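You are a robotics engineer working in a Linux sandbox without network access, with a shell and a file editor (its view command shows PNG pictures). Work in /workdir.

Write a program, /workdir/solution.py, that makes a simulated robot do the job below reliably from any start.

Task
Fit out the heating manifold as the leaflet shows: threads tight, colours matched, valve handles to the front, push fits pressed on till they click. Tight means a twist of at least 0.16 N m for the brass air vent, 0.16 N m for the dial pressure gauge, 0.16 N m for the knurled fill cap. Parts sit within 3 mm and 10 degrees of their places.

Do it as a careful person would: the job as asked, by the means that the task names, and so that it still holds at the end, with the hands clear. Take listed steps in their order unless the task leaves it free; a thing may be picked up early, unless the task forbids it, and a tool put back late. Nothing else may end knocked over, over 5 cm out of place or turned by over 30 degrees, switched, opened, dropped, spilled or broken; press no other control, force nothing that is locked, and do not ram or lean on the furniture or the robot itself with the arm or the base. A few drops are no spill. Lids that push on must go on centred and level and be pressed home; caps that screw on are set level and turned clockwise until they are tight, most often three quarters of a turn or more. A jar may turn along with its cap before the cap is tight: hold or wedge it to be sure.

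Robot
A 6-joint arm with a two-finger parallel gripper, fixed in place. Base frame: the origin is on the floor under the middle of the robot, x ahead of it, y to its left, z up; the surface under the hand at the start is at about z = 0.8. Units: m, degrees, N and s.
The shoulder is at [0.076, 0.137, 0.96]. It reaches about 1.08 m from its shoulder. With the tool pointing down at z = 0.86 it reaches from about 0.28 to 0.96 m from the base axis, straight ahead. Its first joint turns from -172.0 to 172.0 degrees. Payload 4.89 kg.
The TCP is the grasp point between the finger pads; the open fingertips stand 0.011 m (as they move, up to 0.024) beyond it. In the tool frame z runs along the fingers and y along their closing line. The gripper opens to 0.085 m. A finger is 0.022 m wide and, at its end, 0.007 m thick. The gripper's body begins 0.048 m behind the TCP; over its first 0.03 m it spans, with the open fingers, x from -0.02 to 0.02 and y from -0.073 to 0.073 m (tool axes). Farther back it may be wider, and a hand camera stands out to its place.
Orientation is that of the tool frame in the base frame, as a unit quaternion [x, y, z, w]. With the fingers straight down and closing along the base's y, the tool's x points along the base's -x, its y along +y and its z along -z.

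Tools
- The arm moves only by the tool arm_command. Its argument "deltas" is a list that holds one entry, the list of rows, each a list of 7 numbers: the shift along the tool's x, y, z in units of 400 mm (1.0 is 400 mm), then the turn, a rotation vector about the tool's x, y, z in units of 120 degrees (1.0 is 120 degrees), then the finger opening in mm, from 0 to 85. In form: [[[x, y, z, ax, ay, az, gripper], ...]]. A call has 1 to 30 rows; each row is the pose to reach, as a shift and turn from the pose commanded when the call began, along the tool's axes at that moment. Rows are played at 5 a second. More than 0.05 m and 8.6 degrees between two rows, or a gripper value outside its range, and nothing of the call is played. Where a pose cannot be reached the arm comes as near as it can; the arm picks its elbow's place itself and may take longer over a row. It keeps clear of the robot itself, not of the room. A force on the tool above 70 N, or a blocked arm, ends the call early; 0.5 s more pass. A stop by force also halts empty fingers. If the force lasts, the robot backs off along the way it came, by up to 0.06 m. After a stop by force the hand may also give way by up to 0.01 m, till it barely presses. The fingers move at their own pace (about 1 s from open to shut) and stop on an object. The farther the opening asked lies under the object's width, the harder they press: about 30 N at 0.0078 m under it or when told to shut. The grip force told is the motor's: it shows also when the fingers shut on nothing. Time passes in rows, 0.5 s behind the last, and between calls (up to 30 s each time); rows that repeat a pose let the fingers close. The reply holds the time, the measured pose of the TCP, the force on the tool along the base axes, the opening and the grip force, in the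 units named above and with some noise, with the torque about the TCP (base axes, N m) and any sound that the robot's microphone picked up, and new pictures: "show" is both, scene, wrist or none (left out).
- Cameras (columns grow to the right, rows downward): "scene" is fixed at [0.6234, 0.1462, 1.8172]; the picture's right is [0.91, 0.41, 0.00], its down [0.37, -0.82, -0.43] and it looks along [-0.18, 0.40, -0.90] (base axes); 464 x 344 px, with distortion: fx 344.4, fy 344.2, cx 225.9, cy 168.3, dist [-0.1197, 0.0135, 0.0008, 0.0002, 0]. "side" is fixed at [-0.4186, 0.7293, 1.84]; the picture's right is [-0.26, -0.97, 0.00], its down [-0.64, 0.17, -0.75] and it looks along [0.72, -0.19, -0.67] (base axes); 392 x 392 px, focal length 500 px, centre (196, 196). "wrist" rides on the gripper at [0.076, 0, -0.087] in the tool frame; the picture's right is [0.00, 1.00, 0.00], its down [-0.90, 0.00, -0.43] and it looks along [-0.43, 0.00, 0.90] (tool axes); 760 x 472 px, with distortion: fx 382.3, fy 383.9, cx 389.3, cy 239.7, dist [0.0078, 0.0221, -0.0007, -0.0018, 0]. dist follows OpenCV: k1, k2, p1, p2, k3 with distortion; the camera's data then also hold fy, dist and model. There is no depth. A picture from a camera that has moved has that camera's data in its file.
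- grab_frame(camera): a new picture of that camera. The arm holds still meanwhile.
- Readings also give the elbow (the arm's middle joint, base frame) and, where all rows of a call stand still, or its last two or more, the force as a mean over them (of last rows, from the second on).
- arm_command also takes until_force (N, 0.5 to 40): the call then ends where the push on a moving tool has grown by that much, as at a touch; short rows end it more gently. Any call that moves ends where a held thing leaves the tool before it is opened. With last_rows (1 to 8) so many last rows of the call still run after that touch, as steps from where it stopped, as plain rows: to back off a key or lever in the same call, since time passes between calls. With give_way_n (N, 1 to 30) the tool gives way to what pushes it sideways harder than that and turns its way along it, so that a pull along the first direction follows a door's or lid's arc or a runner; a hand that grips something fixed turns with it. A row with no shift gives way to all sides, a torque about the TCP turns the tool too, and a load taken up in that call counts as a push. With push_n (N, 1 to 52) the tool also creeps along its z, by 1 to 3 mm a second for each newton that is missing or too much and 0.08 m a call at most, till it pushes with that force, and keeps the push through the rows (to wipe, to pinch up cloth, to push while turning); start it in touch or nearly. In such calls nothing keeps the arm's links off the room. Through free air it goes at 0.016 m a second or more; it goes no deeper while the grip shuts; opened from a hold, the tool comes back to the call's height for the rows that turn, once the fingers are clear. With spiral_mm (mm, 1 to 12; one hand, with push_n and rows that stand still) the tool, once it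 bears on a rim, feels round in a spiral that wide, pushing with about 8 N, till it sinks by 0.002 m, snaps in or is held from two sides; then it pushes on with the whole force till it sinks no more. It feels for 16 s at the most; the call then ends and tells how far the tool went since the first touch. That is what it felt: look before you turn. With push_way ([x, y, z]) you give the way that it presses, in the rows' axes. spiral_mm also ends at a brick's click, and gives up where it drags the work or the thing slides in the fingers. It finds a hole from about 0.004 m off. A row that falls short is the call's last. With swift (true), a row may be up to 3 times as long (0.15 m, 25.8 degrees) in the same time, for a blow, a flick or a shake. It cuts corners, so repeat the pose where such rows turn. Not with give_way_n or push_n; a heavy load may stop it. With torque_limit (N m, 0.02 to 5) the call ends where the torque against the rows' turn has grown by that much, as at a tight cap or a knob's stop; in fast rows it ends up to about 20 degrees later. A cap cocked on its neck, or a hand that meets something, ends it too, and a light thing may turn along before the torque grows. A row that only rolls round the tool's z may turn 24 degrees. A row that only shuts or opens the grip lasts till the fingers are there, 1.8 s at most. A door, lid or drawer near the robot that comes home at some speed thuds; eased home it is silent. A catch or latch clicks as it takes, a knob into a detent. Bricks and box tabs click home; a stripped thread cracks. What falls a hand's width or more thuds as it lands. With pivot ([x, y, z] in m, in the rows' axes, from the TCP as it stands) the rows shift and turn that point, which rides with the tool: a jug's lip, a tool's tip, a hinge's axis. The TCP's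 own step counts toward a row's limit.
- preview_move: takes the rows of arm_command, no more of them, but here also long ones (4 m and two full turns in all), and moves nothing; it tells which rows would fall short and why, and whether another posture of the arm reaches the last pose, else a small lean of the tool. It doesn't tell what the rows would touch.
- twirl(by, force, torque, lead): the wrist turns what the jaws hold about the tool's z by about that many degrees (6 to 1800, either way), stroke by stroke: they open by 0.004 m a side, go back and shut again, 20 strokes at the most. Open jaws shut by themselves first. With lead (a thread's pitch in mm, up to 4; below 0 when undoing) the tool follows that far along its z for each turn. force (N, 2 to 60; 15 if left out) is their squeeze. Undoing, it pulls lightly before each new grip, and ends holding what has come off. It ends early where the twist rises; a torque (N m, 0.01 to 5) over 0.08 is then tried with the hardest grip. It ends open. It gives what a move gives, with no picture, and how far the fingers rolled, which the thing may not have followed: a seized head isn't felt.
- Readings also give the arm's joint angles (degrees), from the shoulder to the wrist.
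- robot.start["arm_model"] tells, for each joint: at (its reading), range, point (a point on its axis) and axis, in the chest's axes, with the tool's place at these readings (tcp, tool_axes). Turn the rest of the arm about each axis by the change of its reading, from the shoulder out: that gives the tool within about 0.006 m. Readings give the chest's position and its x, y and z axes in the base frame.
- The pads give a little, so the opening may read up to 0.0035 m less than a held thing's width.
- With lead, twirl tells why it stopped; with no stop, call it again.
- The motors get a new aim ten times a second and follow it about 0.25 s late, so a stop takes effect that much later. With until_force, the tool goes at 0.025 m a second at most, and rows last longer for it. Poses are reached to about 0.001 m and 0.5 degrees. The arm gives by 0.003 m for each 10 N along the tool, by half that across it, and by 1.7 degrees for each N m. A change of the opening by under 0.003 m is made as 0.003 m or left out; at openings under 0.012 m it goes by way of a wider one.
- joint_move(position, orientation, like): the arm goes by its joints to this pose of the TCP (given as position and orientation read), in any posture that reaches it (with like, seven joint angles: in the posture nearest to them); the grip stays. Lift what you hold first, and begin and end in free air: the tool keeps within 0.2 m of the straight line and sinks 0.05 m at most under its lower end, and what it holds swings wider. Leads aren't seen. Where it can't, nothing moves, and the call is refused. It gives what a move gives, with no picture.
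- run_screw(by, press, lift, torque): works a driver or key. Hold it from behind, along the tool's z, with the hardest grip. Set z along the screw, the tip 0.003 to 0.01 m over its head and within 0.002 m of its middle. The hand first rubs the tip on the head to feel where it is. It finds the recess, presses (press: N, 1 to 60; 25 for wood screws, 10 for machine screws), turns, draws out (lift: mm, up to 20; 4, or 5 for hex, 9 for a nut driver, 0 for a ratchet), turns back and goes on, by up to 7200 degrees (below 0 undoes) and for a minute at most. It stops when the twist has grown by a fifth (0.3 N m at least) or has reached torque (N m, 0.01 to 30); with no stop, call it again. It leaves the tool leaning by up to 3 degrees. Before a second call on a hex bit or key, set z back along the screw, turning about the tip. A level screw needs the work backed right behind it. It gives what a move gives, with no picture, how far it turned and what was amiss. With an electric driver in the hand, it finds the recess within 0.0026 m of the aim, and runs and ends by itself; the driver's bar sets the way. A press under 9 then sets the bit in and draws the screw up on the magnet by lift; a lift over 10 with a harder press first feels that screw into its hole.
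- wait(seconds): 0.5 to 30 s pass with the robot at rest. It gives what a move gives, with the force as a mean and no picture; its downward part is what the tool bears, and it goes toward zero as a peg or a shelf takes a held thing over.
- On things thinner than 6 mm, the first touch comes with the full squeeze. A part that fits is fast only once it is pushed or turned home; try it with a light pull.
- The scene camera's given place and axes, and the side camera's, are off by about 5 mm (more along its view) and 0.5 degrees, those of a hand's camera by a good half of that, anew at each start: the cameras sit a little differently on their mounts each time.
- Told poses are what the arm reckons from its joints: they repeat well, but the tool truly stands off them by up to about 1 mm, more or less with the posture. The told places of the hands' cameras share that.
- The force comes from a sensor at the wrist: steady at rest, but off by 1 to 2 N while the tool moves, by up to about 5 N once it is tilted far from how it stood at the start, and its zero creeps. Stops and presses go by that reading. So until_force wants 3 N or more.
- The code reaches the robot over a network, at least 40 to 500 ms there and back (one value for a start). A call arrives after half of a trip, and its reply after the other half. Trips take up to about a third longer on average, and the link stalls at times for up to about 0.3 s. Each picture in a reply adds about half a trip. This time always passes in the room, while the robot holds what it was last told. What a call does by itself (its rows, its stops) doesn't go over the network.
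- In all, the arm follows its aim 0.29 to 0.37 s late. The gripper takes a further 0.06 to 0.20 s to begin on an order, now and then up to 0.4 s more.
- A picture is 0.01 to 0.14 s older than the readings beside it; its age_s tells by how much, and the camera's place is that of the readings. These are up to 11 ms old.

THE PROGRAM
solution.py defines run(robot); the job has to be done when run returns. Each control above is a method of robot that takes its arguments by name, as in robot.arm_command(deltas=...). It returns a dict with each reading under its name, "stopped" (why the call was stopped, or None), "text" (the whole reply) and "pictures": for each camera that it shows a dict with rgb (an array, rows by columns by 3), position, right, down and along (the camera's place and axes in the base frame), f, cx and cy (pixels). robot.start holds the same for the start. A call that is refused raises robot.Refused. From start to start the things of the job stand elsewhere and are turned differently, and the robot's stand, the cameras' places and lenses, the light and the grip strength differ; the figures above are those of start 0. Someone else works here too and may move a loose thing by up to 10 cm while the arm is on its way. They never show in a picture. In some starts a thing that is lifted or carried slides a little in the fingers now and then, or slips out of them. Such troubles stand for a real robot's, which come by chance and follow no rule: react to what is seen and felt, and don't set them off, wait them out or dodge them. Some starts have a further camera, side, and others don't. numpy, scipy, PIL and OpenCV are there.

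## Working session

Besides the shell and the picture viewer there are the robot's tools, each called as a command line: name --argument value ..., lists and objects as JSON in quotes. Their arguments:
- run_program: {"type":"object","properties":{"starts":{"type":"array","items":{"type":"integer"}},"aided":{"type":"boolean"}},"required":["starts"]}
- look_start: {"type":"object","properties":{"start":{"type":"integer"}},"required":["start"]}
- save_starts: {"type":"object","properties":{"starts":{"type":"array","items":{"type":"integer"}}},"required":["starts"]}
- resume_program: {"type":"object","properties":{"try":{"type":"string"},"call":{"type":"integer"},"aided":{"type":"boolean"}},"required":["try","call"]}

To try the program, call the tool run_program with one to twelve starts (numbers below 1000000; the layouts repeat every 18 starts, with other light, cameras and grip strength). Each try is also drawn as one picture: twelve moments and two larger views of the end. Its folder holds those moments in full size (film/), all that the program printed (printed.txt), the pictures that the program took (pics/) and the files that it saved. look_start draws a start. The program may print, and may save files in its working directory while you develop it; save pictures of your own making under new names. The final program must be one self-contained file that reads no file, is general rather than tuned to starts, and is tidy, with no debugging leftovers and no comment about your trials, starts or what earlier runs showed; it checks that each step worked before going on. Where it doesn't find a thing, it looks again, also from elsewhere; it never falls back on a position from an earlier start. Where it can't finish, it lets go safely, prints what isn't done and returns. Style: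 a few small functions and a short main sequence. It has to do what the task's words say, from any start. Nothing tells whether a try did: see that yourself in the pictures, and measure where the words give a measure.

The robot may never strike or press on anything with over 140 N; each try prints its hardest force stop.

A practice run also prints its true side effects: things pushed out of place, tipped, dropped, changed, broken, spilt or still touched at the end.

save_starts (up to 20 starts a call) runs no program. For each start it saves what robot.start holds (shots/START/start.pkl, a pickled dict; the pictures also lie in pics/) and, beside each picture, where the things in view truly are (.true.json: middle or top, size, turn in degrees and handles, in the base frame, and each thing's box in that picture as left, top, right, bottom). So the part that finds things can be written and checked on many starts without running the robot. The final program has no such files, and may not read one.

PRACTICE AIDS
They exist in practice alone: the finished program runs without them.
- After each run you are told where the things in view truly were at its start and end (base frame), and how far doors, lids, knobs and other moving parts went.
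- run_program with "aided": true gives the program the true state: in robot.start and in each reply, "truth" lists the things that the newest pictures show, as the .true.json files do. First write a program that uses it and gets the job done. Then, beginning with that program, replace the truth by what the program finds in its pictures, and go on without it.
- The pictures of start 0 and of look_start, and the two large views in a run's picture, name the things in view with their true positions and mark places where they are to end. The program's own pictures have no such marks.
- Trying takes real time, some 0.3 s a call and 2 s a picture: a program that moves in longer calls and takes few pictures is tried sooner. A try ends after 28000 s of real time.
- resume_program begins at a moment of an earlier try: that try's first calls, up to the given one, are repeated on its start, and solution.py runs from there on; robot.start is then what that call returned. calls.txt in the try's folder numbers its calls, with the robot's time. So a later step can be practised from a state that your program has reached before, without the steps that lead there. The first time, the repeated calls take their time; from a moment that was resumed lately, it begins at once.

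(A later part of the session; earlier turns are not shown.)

run_program --starts '[72,73,74,78,83,87,88,89]' --aided true

```text
start 72: the program ran to its end; ended at 1431 s after 539 calls; force stops 0; side effects: none; picture: runs/017_start72/film.png
truly, at the start (base frame, m): brass air vent middle [0.393, 0.853, 0.825], turned -135.0 degrees; dial pressure gauge middle [0.38, 0.672, 0.831], turned 82.0 degrees; knurled fill cap middle [0.592, 0.419, 0.817], turned -166.0 degrees; red push fit valve middle [0.408, 0.779, 0.839], turned -45.0 degrees; blue push fit valve middle [0.457, 0.828, 0.839], turned -45.0 degrees; yellow push fit valve middle [0.359, 0.729, 0.839], turned -45.0 degrees; red banded pipe tail middle [0.817, 0.456, 0.854], turned -45.0 degrees; blue banded pipe tail middle [0.739, 0.378, 0.854], turned -45.0 degrees; yellow banded pipe tail middle [0.778, 0.417, 0.854], turned -45.0 degrees; white push fit cap middle [0.419, 0.367, 0.813], turned -158.0 degrees; white push fit cap middle [0.776, 0.318, 0.822], turned -143.0 degrees; white push fit cap middle [0.722, 0.332, 0.822], turned 134.0 degrees; drill driver chuck middle [0.337, 0.917, 1.007], turned to -0.0 degrees (shut 0.0, open 360.0); heating manifold middle [0.598, 0.598, 0.851], turned -45.0 degrees
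truly, at the end (base frame, m): brass air vent middle [0.495, 0.701, 0.903], turned -121.0 degrees; dial pressure gauge middle [0.659, 0.537, 0.891], turned -3.0 degrees; knurled fill cap middle [0.7, 0.495, 0.881], turned 157.0 degrees; red push fit valve middle [0.532, 0.655, 0.903], turned -43.0 degrees; blue push fit valve middle [0.573, 0.615, 0.903], turned -48.0 degrees; yellow push fit valve middle [0.614, 0.573, 0.903], turned -46.0 degrees; red banded pipe tail middle [0.537, 0.66, 0.958], turned -64.0 degrees; blue banded pipe tail middle [0.578, 0.621, 0.958], turned -24.0 degrees; yellow banded pipe tail middle [0.618, 0.578, 0.958], turned -30.0 degrees; white push fit cap middle [0.618, 0.578, 0.996], turned -138.0 degrees; white push fit cap middle [0.578, 0.622, 0.996], turned -29.0 degrees; white push fit cap middle [0.537, 0.66, 0.996], turned 117.0 degrees; heating manifold middle [0.598, 0.598, 0.851], turned -45.0 degrees; manifold kit board middle [0.573, 0.573, 0.819], turned -45.0 degrees; manifold leaflet middle [0.766, 0.747, 0.933], turned -46.0 degrees; drill driver chuck middle [0.337, 0.917, 1.007], turned to -0.0 degrees (shut 0.0, open 360.0)
truly, parts that move: drill driver chuck turns from 0 (shut) to 360 (open) degrees: -0 at the start, -0 to -0 on the way, -0 at the end; arbor press ram slides from 0 (shut) to 40 (open) mm: -0 at the start, -0 to -0 on the way, -0 at the end; drill driver trigger slides from 0 (shut) to 8 (open) mm: -0 at the start, -0 to -0 on the way, -0 at the end; arbor press lever turns from 0 (shut) to 100 (open) degrees: -0 at the start, -0 to -0 on the way, -0 at the end; glue gun switch turns from -8 (shut) to 8 (open) degrees: -8 at the start, -8 to -8 on the way, -8 at the end; smoke detector test button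 slides from 0 (shut) to 4 (open) mm: -0 at the start, -0 to -0 on the way, -0 at the end; glue gun trigger slides from 0 (shut) to 12 (open) mm: -0 at the start, -0 to -0 on the way, -0 at the end; drill driver direction switch slides from 0 (shut) to 8 (open) mm: 0 at the start, 0 to 0 on the way, 0 at the end
yellow tail: the arm was stopped on its way
The manifold is fitted out.

start 73: the program ran to its end; ended at 1673 s after 652 calls; force stops 0; side effects: none; picture: runs/017_start73/film.png
truly, at the start (base frame, m): brass air vent middle [0.292, 0.517, 0.825], turned -35.0 degrees; dial pressure gauge middle [0.507, 0.419, 0.831], turned 53.0 degrees; knurled fill cap middle [0.407, 0.305, 0.808], turned 101.0 degrees; red push fit valve middle [0.337, 0.708, 0.839], turned -45.0 degrees; blue push fit valve middle [0.387, 0.757, 0.839], turned -45.0 degrees; yellow push fit valve middle [0.288, 0.658, 0.839], turned -45.0 degrees; red banded pipe tail middle [0.746, 0.385, 0.854], turned -45.0 degrees; blue banded pipe tail middle [0.668, 0.308, 0.854], turned -45.0 degrees; yellow banded pipe tail middle [0.707, 0.346, 0.854], turned -45.0 degrees; white push fit cap middle [0.365, 0.265, 0.813], turned -150.0 degrees; white push fit cap middle [0.561, 0.254, 0.822], turned 100.0 degrees; white push fit cap middle [0.532, 0.194, 0.813], turned 46.0 degrees; heating manifold middle [0.527, 0.527, 0.851], turned -45.0 degrees; manifold kit board middle [0.502, 0.502, 0.819], turned -45.0 degrees
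truly, at the end (base frame, m): brass air vent middle [0.425, 0.63, 0.903], turned -156.0 degrees; dial pressure gauge middle [0.589, 0.465, 0.891], turned 11.0 degrees; knurled fill cap middle [0.63, 0.424, 0.881], turned 56.0 degrees; red push fit valve middle [0.462, 0.584, 0.903], turned -46.0 degrees; blue push fit valve middle [0.503, 0.543, 0.903], turned -46.0 degrees; yellow push fit valve middle [0.544, 0.502, 0.903], turned -46.0 degrees; red banded pipe tail middle [0.466, 0.588, 0.958], turned -47.0 degrees; blue banded pipe tail middle [0.508, 0.547, 0.958], turned -14.0 degrees; yellow banded pipe tail middle [0.548, 0.506, 0.958], turned -46.0 degrees; white push fit cap middle [0.548, 0.506, 0.996], turned -120.0 degrees; white push fit cap middle [0.508, 0.547, 0.996], turned -53.0 degrees; white push fit cap middle [0.466, 0.588, 0.996], turned 13.0 degrees; heating manifold middle [0.527, 0.527, 0.851], turned -45.0 degrees; manifold kit board middle [0.502, 0.502, 0.819], turned -45.0 degrees; manifold leaflet middle [0.712, 0.673, 0.933], turned -44.0 degrees; drill driver chuck middle [0.267, 0.846, 1.007], turned to -0.0 degrees (shut 0.0, open 360.0)
truly, parts that move: arbor press ram slides from 0 (shut) to 40 (open) mm: -0 at the start, -0 to -0 on the way, -0 at the end; drill driver chuck turns from 0 (shut) to 360 (open) degrees: -0 at the start, -0 to -0 on the way, -0 at the end; drill driver trigger slides from 0 (shut) to 8 (open) mm: -0 at the start, -0 to -0 on the way, -0 at the end; arbor press lever turns from 0 (shut) to 100 (open) degrees: -0 at the start, -0 to -0 on the way, -0 at the end; glue gun switch turns from -8 (shut) to 8 (open) degrees: -8 at the start, -8 to -8 on the way, -8 at the end; smoke detector test button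 slides from 0 (shut) to 4 (open) mm: -0 at the start, -0 to -0 on the way, -0 at the end; glue gun trigger slides from 0 (shut) to 12 (open) mm: -0 at the start, -0 to -0 on the way, -0 at the end; drill driver direction switch slides from 0 (shut) to 8 (open) mm: 0 at the start, 0 to 0 on the way, 0 at the end
pressure gauge: the arm was stopped on its way
cap on the red tail: the arm was stopped on its way
cap on the red tail: it is not where it was seen
cap on the blue tail: it is hidden or has moved
cap on the blue tail: it sat askew
The manifold is fitted out.

start 74: the program ran to its end; ended at 3809 s after 1975 calls; force stops 0; side effects: none; picture: runs/017_start74/film.png
truly, at the start (base frame, m): brass air vent middle [0.305, 0.531, 0.816], turned 51.0 degrees; dial pressure gauge middle [0.408, 0.544, 0.831], turned 83.0 degrees; knurled fill cap middle [0.492, 0.339, 0.808], turned 43.0 degrees; red push fit valve middle [0.443, 0.743, 0.839], turned -45.0 degrees; blue push fit valve middle [0.493, 0.793, 0.839], turned -45.0 degrees; yellow push fit valve middle [0.394, 0.694, 0.839], turned -45.0 degrees; red banded pipe tail middle [0.852, 0.421, 0.854], turned -45.0 degrees; blue banded pipe tail middle [0.774, 0.343, 0.854], turned -45.0 degrees; yellow banded pipe tail middle [0.813, 0.382, 0.854], turned -45.0 degrees; white push fit cap middle [0.529, 0.37, 0.813], turned -160.0 degrees; white push fit cap middle [0.767, 0.385, 0.822], turned 142.0 degrees; white push fit cap middle [0.773, 0.274, 0.822], turned 38.0 degrees
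truly, at the end (base frame, m): brass air vent middle [0.53, 0.665, 0.903], turned -39.0 degrees; dial pressure gauge middle [0.694, 0.501, 0.891], turned 171.0 degrees; knurled fill cap middle [0.735, 0.46, 0.881], turned -16.0 degrees; red push fit valve middle [0.567, 0.62, 0.903], turned -45.0 degrees; blue push fit valve middle [0.608, 0.578, 0.903], turned -44.0 degrees; yellow push fit valve middle [0.649, 0.537, 0.903], turned -45.0 degrees; red banded pipe tail middle [0.571, 0.624, 0.958], turned -30.0 degrees; blue banded pipe tail middle [0.612, 0.583, 0.958], turned -37.0 degrees; yellow banded pipe tail middle [0.653, 0.542, 0.958], turned -24.0 degrees; white push fit cap middle [0.572, 0.624, 0.996], turned -139.0 degrees; white push fit cap middle [0.612, 0.583, 0.996], turned -32.0 degrees; white push fit cap middle [0.592, 0.605, 0.88], turned 150.0 degrees; arbor press ram middle [0.993, 0.456, 0.99], slid to -0.0 (shut 0.0, open 0.04); arbor press lever middle [1.063, 0.457, 1.108], turned to -0.0 degrees (shut 0.0, open 100.0); smoke detector test button middle [0.939, 0.26, 0.834], slid to -0.0 (shut 0.0, open 0.004); grey block battery middle [0.969, 0.29, 0.839], turned -45.0 degrees
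truly, parts that move: drill driver chuck turns from 0 (shut) to 360 (open) degrees: -0 at the start, -0 to -0 on the way, -0 at the end; arbor press ram slides from 0 (shut) to 40 (open) mm: -0 at the start, -0 to -0 on the way, -0 at the end; drill driver battery release button slides from 0 (shut) to 4 (open) mm: -0 at the start, -0 to -0 on the way, -0 at the end; arbor press lever turns from 0 (shut) to 100 (open) degrees: -0 at the start, -0 to -0 on the way, -0 at the end; glue gun switch turns from -8 (shut) to 8 (open) degrees: -8 at the start, -8 to -8 on the way, -8 at the end; smoke detector test button slides from 0 (shut) to 4 (open) mm: -0 at the start, -0 to -0 on the way, -0 at the end; glue gun trigger slides from 0 (shut) to 12 (open) mm: -0 at the start, -0 to -0 on the way, -0 at the end; drill driver trigger slides from 0 (shut) to 8 (open) mm: -0 at the start, -0 to -0 on the way, -0 at the end
pressure gauge: the arm was stopped on its way
yellow tail: it sat askew
cap on the red tail: the arm was stopped on its way
cap on the yellow tail: it is not where it was seen
cap on the yellow tail: it was not found
cap on the yellow tail: it is not where it was seen
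cap on the yellow tail: it is not where it was seen
cap on the yellow tail: it is not where it was seen
cap on the yellow tail: it was not found
cap on the yellow tail: it was not found
cap on the yellow tail: it is not where it was seen
cap on the yellow tail: it was not found
cap on the yellow tail: it was not found
cap on the yellow tail: it was not found
cap on the yellow tail: it was not found
cap on the yellow tail: it is not where it was seen
cap on the yellow tail: it was not found
Not done: cap on the yellow tail

start 78: the program ran to its end; ended at 3327 s after 1454 calls; force stops 0; side effects: none; picture: runs/017_start78/film.png
truly, at the start (base frame, m): brass air vent middle [0.283, 0.68, 0.825], turned -106.0 degrees; dial pressure gauge middle [0.334, 0.602, 0.822], turned -69.0 degrees; knurled fill cap middle [0.539, 0.47, 0.817], turned 77.0 degrees; red push fit valve middle [0.373, 0.814, 0.839], turned -45.0 degrees; blue push fit valve middle [0.422, 0.863, 0.839], turned -45.0 degrees; yellow push fit valve middle [0.323, 0.764, 0.839], turned -45.0 degrees; red banded pipe tail middle [0.781, 0.491, 0.854], turned -45.0 degrees; blue banded pipe tail middle [0.704, 0.414, 0.854], turned -45.0 degrees; yellow banded pipe tail middle [0.742, 0.453, 0.854], turned -45.0 degrees; white push fit cap middle [0.454, 0.43, 0.813], turned 43.0 degrees; white push fit cap middle [0.545, 0.323, 0.813], turned -93.0 degrees; white push fit cap middle [0.648, 0.228, 0.813], turned 18.0 degrees
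truly, at the end (base frame, m): brass air vent middle [0.46, 0.735, 0.903], turned -49.0 degrees; dial pressure gauge middle [0.623, 0.571, 0.891], turned -87.0 degrees; knurled fill cap middle [0.664, 0.53, 0.881], turned 45.0 degrees; red push fit valve middle [0.496, 0.69, 0.903], turned -45.0 degrees; blue push fit valve middle [0.537, 0.649, 0.903], turned -46.0 degrees; yellow push fit valve middle [0.578, 0.608, 0.903], turned -45.0 degrees; red banded pipe tail middle [0.5, 0.694, 0.958], turned -76.0 degrees; blue banded pipe tail middle [0.542, 0.653, 0.958], turned -94.0 degrees; yellow banded pipe tail middle [0.582, 0.612, 0.958], turned -44.0 degrees; white push fit cap middle [0.582, 0.612, 0.996], turned 55.0 degrees; white push fit cap middle [0.545, 0.323, 0.813], turned -93.0 degrees; white push fit cap middle [0.5, 0.694, 0.996], turned 52.0 degrees; heating manifold middle [0.562, 0.633, 0.851], turned -45.0 degrees; manifold kit board middle [0.537, 0.608, 0.819], turned -45.0 degrees; manifold leaflet middle [0.752, 0.777, 0.933], turned -43.0 degrees; drill driver chuck middle [0.302, 0.953, 1.007], turned to -0.0 degrees (shut 0.0, open 360.0)
truly, parts that move: drill driver chuck turns from 0 (shut) to 360 (open) degrees: -0 at the start, -0 to -0 on the way, -0 at the end; arbor press ram slides from 0 (shut) to 40 (open) mm: -0 at the start, -0 to -0 on the way, -0 at the end; drill driver trigger slides from 0 (shut) to 8 (open) mm: -0 at the start, -0 to -0 on the way, -0 at the end; drill driver battery release button slides from 0 (shut) to 4 (open) mm: -0 at the start, -0 to -0 on the way, -0 at the end; arbor press lever turns from 0 (shut) to 100 (open) degrees: -0 at the start, -0 to -0 on the way, -0 at the end; glue gun switch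 turns from -8 (shut) to 8 (open) degrees: -8 at the start, -8 to -8 on the way, -8 at the end; smoke detector test button slides from 0 (shut) to 4 (open) mm: -0 at the start, -0 to -0 on the way, -0 at the end; glue gun trigger slides from 0 (shut) to 12 (open) mm: -0 at the start, -0 to -0 on the way, -0 at the end
blue tail: the arm was stopped on its way
blue tail: it did not click
blue tail: it is not where it was seen
blue tail: it was not found
blue tail: it was not found
blue tail: it was not found
blue tail: it was not found
blue tail: it was not found
blue tail: it was not found
blue tail: it was not found
blue tail: it was not found
blue tail: it was not found
blue tail: it was not found
blue tail: it was not found
Not done: blue tail, cap on the blue tail

start 83: the program ran to its end; ended at 1943 s after 745 calls; force stops 0; side effects: none; picture: runs/017_start83/film.png
truly, at the start (base frame, m): brass air vent middle [0.353, 0.596, 0.826], turned 114.0 degrees; dial pressure gauge middle [0.484, 0.509, 0.831], turned -170.0 degrees; knurled fill cap middle [0.547, 0.256, 0.808], turned -2.0 degrees; red push fit valve middle [0.408, 0.708, 0.839], turned -45.0 degrees; blue push fit valve middle [0.457, 0.757, 0.839], turned -45.0 degrees; yellow push fit valve middle [0.359, 0.658, 0.839], turned -45.0 degrees; red banded pipe tail middle [0.817, 0.385, 0.854], turned -45.0 degrees; blue banded pipe tail middle [0.739, 0.308, 0.854], turned -45.0 degrees; yellow banded pipe tail middle [0.778, 0.346, 0.854], turned -45.0 degrees; white push fit cap middle [0.505, 0.436, 0.822], turned 82.0 degrees; white push fit cap middle [0.667, 0.317, 0.822], turned -135.0 degrees; white push fit cap middle [0.582, 0.153, 0.813], turned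 120.0 degrees; manifold kit board middle [0.573, 0.502, 0.819], turned -45.0 degrees; heating manifold middle [0.598, 0.527, 0.851], turned -45.0 degrees
truly, at the end (base frame, m): brass air vent middle [0.495, 0.629, 0.903], turned -154.0 degrees; dial pressure gauge middle [0.659, 0.465, 0.891], turned 50.0 degrees; knurled fill cap middle [0.7, 0.424, 0.881], turned -36.0 degrees; red push fit valve middle [0.532, 0.584, 0.903], turned -46.0 degrees; blue push fit valve middle [0.573, 0.543, 0.903], turned -47.0 degrees; yellow push fit valve middle [0.614, 0.502, 0.903], turned -45.0 degrees; red banded pipe tail middle [0.536, 0.587, 0.958], turned -77.0 degrees; blue banded pipe tail middle [0.577, 0.547, 0.958], turned -60.0 degrees; yellow banded pipe tail middle [0.618, 0.506, 0.958], turned 28.0 degrees; white push fit cap middle [0.618, 0.506, 0.996], turned -8.0 degrees; white push fit cap middle [0.577, 0.547, 0.996], turned -124.0 degrees; white push fit cap middle [0.535, 0.587, 0.996], turned 162.0 degrees; heating manifold middle [0.598, 0.527, 0.851], turned -45.0 degrees; manifold kit board middle [0.573, 0.502, 0.819], turned -45.0 degrees; manifold leaflet middle [0.744, 0.705, 0.933], turned -43.0 degrees; arbor press ram middle [0.958, 0.421, 0.99], slid to -0.0 (shut 0.0, open 0.04)
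truly, parts that move: drill driver chuck turns from 0 (shut) to 360 (open) degrees: -0 at the start, -0 to -0 on the way, -0 at the end; arbor press ram slides from 0 (shut) to 40 (open) mm: -0 at the start, -0 to -0 on the way, -0 at the end; drill driver direction switch slides from 0 (shut) to 8 (open) mm: 0 at the start, 0 to 0 on the way, 0 at the end; drill driver battery release button slides from 0 (shut) to 4 (open) mm: -0 at the start, -0 to -0 on the way, -0 at the end; arbor press lever turns from 0 (shut) to 100 (open) degrees: -0 at the start, -0 to -0 on the way, -0 at the end; glue gun switch turns from -8 (shut) to 8 (open) degrees: -8 at the start, -8 to -8 on the way, -8 at the end; smoke detector test button slides from 0 (shut) to 4 (open) mm: -0 at the start, -0 to -0 on the way, -0 at the end; glue gun trigger slides from 0 (shut) to 12 (open) mm: -0 at the start, -0 to -0 on the way, -0 at the end
yellow tail: the arm was stopped on its way
cap on the red tail: it sat askew
cap on the blue tail: the arm was stopped on its way
cap on the yellow tail: the arm was stopped on its way
The manifold is fitted out.

start 87: the program ran to its end; ended at 1269 s after 465 calls; force stops 0; side effects: none; picture: runs/017_start87/film.png
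truly, at the start (base frame, m): brass air vent middle [0.31, 0.837, 0.825], turned 67.0 degrees; dial pressure gauge middle [0.384, 0.551, 0.822], turned 73.0 degrees; knurled fill cap middle [0.431, 0.444, 0.808], turned 69.0 degrees; red push fit valve middle [0.373, 0.814, 0.839], turned -45.0 degrees; blue push fit valve middle [0.422, 0.863, 0.839], turned -45.0 degrees; yellow push fit valve middle [0.323, 0.764, 0.839], turned -45.0 degrees; red banded pipe tail middle [0.781, 0.491, 0.854], turned -45.0 degrees; blue banded pipe tail middle [0.704, 0.414, 0.854], turned -45.0 degrees; yellow banded pipe tail middle [0.742, 0.453, 0.854], turned -45.0 degrees; white push fit cap middle [0.47, 0.518, 0.822], turned 44.0 degrees; white push fit cap middle [0.602, 0.38, 0.822], turned 20.0 degrees; white push fit cap middle [0.643, 0.32, 0.822], turned 160.0 degrees
truly, at the end (base frame, m): brass air vent middle [0.46, 0.735, 0.903], turned -151.0 degrees; dial pressure gauge middle [0.624, 0.571, 0.891], turned 55.0 degrees; knurled fill cap middle [0.664, 0.53, 0.881], turned 27.0 degrees; red push fit valve middle [0.496, 0.69, 0.903], turned -45.0 degrees; blue push fit valve middle [0.537, 0.649, 0.903], turned -45.0 degrees; yellow push fit valve middle [0.578, 0.608, 0.903], turned -44.0 degrees; red banded pipe tail middle [0.501, 0.694, 0.958], turned -62.0 degrees; blue banded pipe tail middle [0.542, 0.653, 0.958], turned -34.0 degrees; yellow banded pipe tail middle [0.583, 0.612, 0.958], turned 3.0 degrees; white push fit cap middle [0.542, 0.653, 0.996], turned 50.0 degrees; white push fit cap middle [0.501, 0.694, 0.996], turned 70.0 degrees; white push fit cap middle [0.583, 0.612, 0.996], turned 154.0 degrees; heating manifold middle [0.562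, 0.633, 0.851], turned -45.0 degrees; manifold kit board middle [0.537, 0.608, 0.819], turned -45.0 degrees; manifold leaflet middle [0.724, 0.804, 0.933], turned -44.0 degrees; arbor press ram middle [0.923, 0.527, 0.99], slid to -0.0 (shut 0.0, open 0.04)
truly, parts that move: drill driver chuck turns from 0 (shut) to 360 (open) degrees: -0 at the start, -0 to -0 on the way, -0 at the end; arbor press ram slides from 0 (shut) to 40 (open) mm: -0 at the start, -0 to -0 on the way, -0 at the end; drill driver direction switch slides from 0 (shut) to 8 (open) mm: 0 at the start, 0 to 0 on the way, 0 at the end; drill driver battery release button slides from 0 (shut) to 4 (open) mm: -0 at the start, -0 to -0 on the way, -0 at the end; arbor press lever turns from 0 (shut) to 100 (open) degrees: -0 at the start, -0 to -0 on the way, -0 at the end; glue gun switch turns from -8 (shut) to 8 (open) degrees: -8 at the start, -8 to -8 on the way, -8 at the end; smoke detector test button slides from 0 (shut) to 4 (open) mm: -0 at the start, -0 to -0 on the way, -0 at the end; glue gun trigger slides from 0 (shut) to 12 (open) mm: -0 at the start, -0 to -0 on the way, -0 at the end
blue tail: the arm was stopped on its way
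The manifold is fitted out.

start 88: the program ran to its end; ended at 1581 s after 640 calls; force stops 0; side effects: none; picture: runs/017_start88/film.png
truly, at the start (base frame, m): brass air vent middle [0.224, 0.744, 0.825], turned 27.0 degrees; dial pressure gauge middle [0.332, 0.545, 0.833], turned -45.0 degrees; knurled fill cap middle [0.433, 0.43, 0.817], turned -130.0 degrees; red push fit valve middle [0.302, 0.743, 0.839], turned -45.0 degrees; blue push fit valve middle [0.351, 0.793, 0.839], turned -45.0 degrees; yellow push fit valve middle [0.252, 0.694, 0.839], turned -45.0 degrees; red banded pipe tail middle [0.71, 0.421, 0.854], turned -45.0 degrees; blue banded pipe tail middle [0.633, 0.343, 0.854], turned -45.0 degrees; yellow banded pipe tail middle [0.672, 0.382, 0.854], turned -45.0 degrees; white push fit cap middle [0.334, 0.346, 0.813], turned -126.0 degrees; white push fit cap middle [0.498, 0.313, 0.822], turned -71.0 degrees; white push fit cap middle [0.657, 0.281, 0.822], turned -65.0 degrees
truly, at the end (base frame, m): brass air vent middle [0.389, 0.665, 0.903], turned -163.0 degrees; dial pressure gauge middle [0.552, 0.501, 0.891], turned -16.0 degrees; knurled fill cap middle [0.593, 0.46, 0.881], turned -161.0 degrees; red push fit valve middle [0.425, 0.62, 0.903], turned -45.0 degrees; blue push fit valve middle [0.466, 0.579, 0.903], turned -43.0 degrees; yellow push fit valve middle [0.507, 0.538, 0.903], turned -44.0 degrees; red banded pipe tail middle [0.43, 0.624, 0.958], turned -7.0 degrees; blue banded pipe tail middle [0.471, 0.583, 0.958], turned -59.0 degrees; yellow banded pipe tail middle [0.512, 0.542, 0.958], turned 10.0 degrees; white push fit cap middle [0.512, 0.542, 0.996], turned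 -57.0 degrees; white push fit cap middle [0.471, 0.584, 0.996], turned -42.0 degrees; white push fit cap middle [0.43, 0.625, 0.996], turned 54.0 degrees; heating manifold middle [0.491, 0.563, 0.851], turned -45.0 degrees; manifold kit board middle [0.466, 0.538, 0.819], turned -45.0 degrees; manifold leaflet middle [0.646, 0.731, 0.933], turned -45.0 degrees; arbor press ram middle [0.852, 0.456, 0.99], slid to -0.0 (shut 0.0, open 0.04)
truly, parts that move: arbor press ram slides from 0 (shut) to 40 (open) mm: -0 at the start, -0 to -0 on the way, -0 at the end; drill driver chuck turns from 0 (shut) to 360 (open) degrees: -0 at the start, -0 to -0 on the way, -0 at the end; arbor press lever turns from 0 (shut) to 100 (open) degrees: -0 at the start, -0 to -0 on the way, -0 at the end; glue gun switch turns from -8 (shut) to 8 (open) degrees: -8 at the start, -8 to -8 on the way, -8 at the end; smoke detector test button slides from 0 (shut) to 4 (open) mm: -0 at the start, -0 to -0 on the way, -0 at the end; glue gun trigger slides from 0 (shut) to 12 (open) mm: -0 at the start, -0 to -0 on the way, -0 at the end; drill driver trigger slides from 0 (shut) to 8 (open) mm: -0 at the start, -0 to -0 on the way, -0 at the end; drill driver direction switch slides from 0 (shut) to 8 (open) mm: 0 at the start, 0 to 0 on the way, 0 at the end
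pressure gauge: it does not go into its port
fill cap: the fingers did not get hold of it
fill cap: it is not where it was seen
cap on the blue tail: the arm was stopped on its way
The manifold is fitted out.

start 89: the program ran to its end; ended at 3662 s after 1820 calls; force stops 0; side effects: none; picture: runs/017_start89/film.png
truly, at the start (base frame, m): brass air vent middle [0.352, 0.862, 0.825], turned 38.0 degrees; dial pressure gauge middle [0.33, 0.6, 0.822], turned 137.0 degrees; knurled fill cap middle [0.494, 0.522, 0.817], turned -48.0 degrees; red push fit valve middle [0.373, 0.814, 0.839], turned -45.0 degrees; blue push fit valve middle [0.422, 0.863, 0.839], turned -45.0 degrees; yellow push fit valve middle [0.323, 0.764, 0.839], turned -45.0 degrees; red banded pipe tail middle [0.781, 0.491, 0.854], turned -45.0 degrees; blue banded pipe tail middle [0.704, 0.414, 0.854], turned -45.0 degrees; yellow banded pipe tail middle [0.742, 0.453, 0.854], turned -45.0 degrees; white push fit cap middle [0.417, 0.418, 0.813], turned -6.0 degrees; white push fit cap middle [0.612, 0.432, 0.822], turned -81.0 degrees; white push fit cap middle [0.588, 0.321, 0.812], turned 127.0 degrees; oak moulding middle [0.785, 0.233, 0.84], turned -45.0 degrees; green block battery middle [0.792, 0.325, 0.808], turned -45.0 degrees
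truly, at the end (base frame, m): brass air vent middle [0.46, 0.735, 0.903], turned 158.0 degrees; dial pressure gauge middle [0.623, 0.571, 0.891], turned 174.0 degrees; knurled fill cap middle [0.664, 0.53, 0.881], turned -108.0 degrees; red push fit valve middle [0.496, 0.69, 0.903], turned -44.0 degrees; blue push fit valve middle [0.537, 0.649, 0.903], turned -44.0 degrees; yellow push fit valve middle [0.578, 0.608, 0.903], turned -43.0 degrees; red banded pipe tail middle [0.5, 0.694, 0.958], turned -81.0 degrees; blue banded pipe tail middle [0.537, 0.632, 0.967], turned -149.0 degrees; yellow banded pipe tail middle [0.583, 0.612, 0.958], turned -41.0 degrees; white push fit cap middle [0.5, 0.694, 0.997], turned 3.0 degrees; white push fit cap middle [0.583, 0.612, 0.996], turned -82.0 degrees; white push fit cap middle [0.588, 0.321, 0.812], turned 127.0 degrees; heating manifold middle [0.562, 0.633, 0.851], turned -45.0 degrees; manifold kit board middle [0.537, 0.608, 0.819], turned -45.0 degrees; manifold leaflet middle [0.744, 0.762, 0.933], turned -44.0 degrees; drill driver chuck middle [0.302, 0.953, 1.007], turned to -0.0 degrees (shut 0.0, open 360.0)
truly, parts that move: arbor press ram slides from 0 (shut) to 40 (open) mm: -0 at the start, -0 to -0 on the way, -0 at the end; drill driver chuck turns from 0 (shut) to 360 (open) degrees: -0 at the start, -0 to -0 on the way, -0 at the end; drill driver trigger slides from 0 (shut) to 8 (open) mm: -0 at the start, -0 to -0 on the way, -0 at the end; drill driver battery release button slides from 0 (shut) to 4 (open) mm: -0 at the start, -0 to -0 on the way, -0 at the end; arbor press lever turns from 0 (shut) to 100 (open) degrees: -0 at the start, -0 to -0 on the way, -0 at the end; glue gun switch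 turns from -8 (shut) to 8 (open) degrees: -8 at the start, -8 to -8 on the way, -8 at the end; smoke detector test button slides from 0 (shut) to 4 (open) mm: -0 at the start, -0 to -0 on the way, -0 at the end; glue gun trigger slides from 0 (shut) to 12 (open) mm: -0 at the start, -0 to -0 on the way, -0 at the end
air vent: the arm was stopped on its way
air vent: it slipped out of the fingers
blue tail: the arm was stopped on its way
blue tail: it did not click
blue tail: it is not where it was seen
blue tail: it was not found
blue tail: it was not found
blue tail: it was not found
blue tail: it was not found
blue tail: it was not found
blue tail: it was not found
blue tail: it was not found
blue tail: it was not found
blue tail: it was not found
blue tail: it was not found
blue tail: it was not found
Not done: blue tail, cap on the blue tail
```

```bash
cd /workdir; ls runs | tail -20; wc -l dev/src/*; cat dev/build.sh
```

```text
015_start28
015_start45
015_start5
015_start9
016_start75
016_start77
016_start79
016_start81
016_start82
016_start84
016_start85
016_start86
017_start72
017_start73
017_start74
017_start78
017_start83
017_start87
017_start88
017_start89
  105 dev/src/00_head.py
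   60 dev/src/10_arm.py
  135 dev/src/20_view.py
   89 dev/src/30_manifold.py
  124 dev/src/40_parts.py
  156 dev/src/45_find.py
   62 dev/src/50_cloud.py
  172 dev/src/60_motion.py
   70 dev/src/70_plan.py
  476 dev/src/80_job.py
 1449 total
#!/bin/bash
# build.sh [extra file]: concatenates src into solution.py (and lib.py for offline tests)
cd /workdir; cat dev/src/*.py > dev/lib.py; cat dev/src/*.py $1 > solution.py
```

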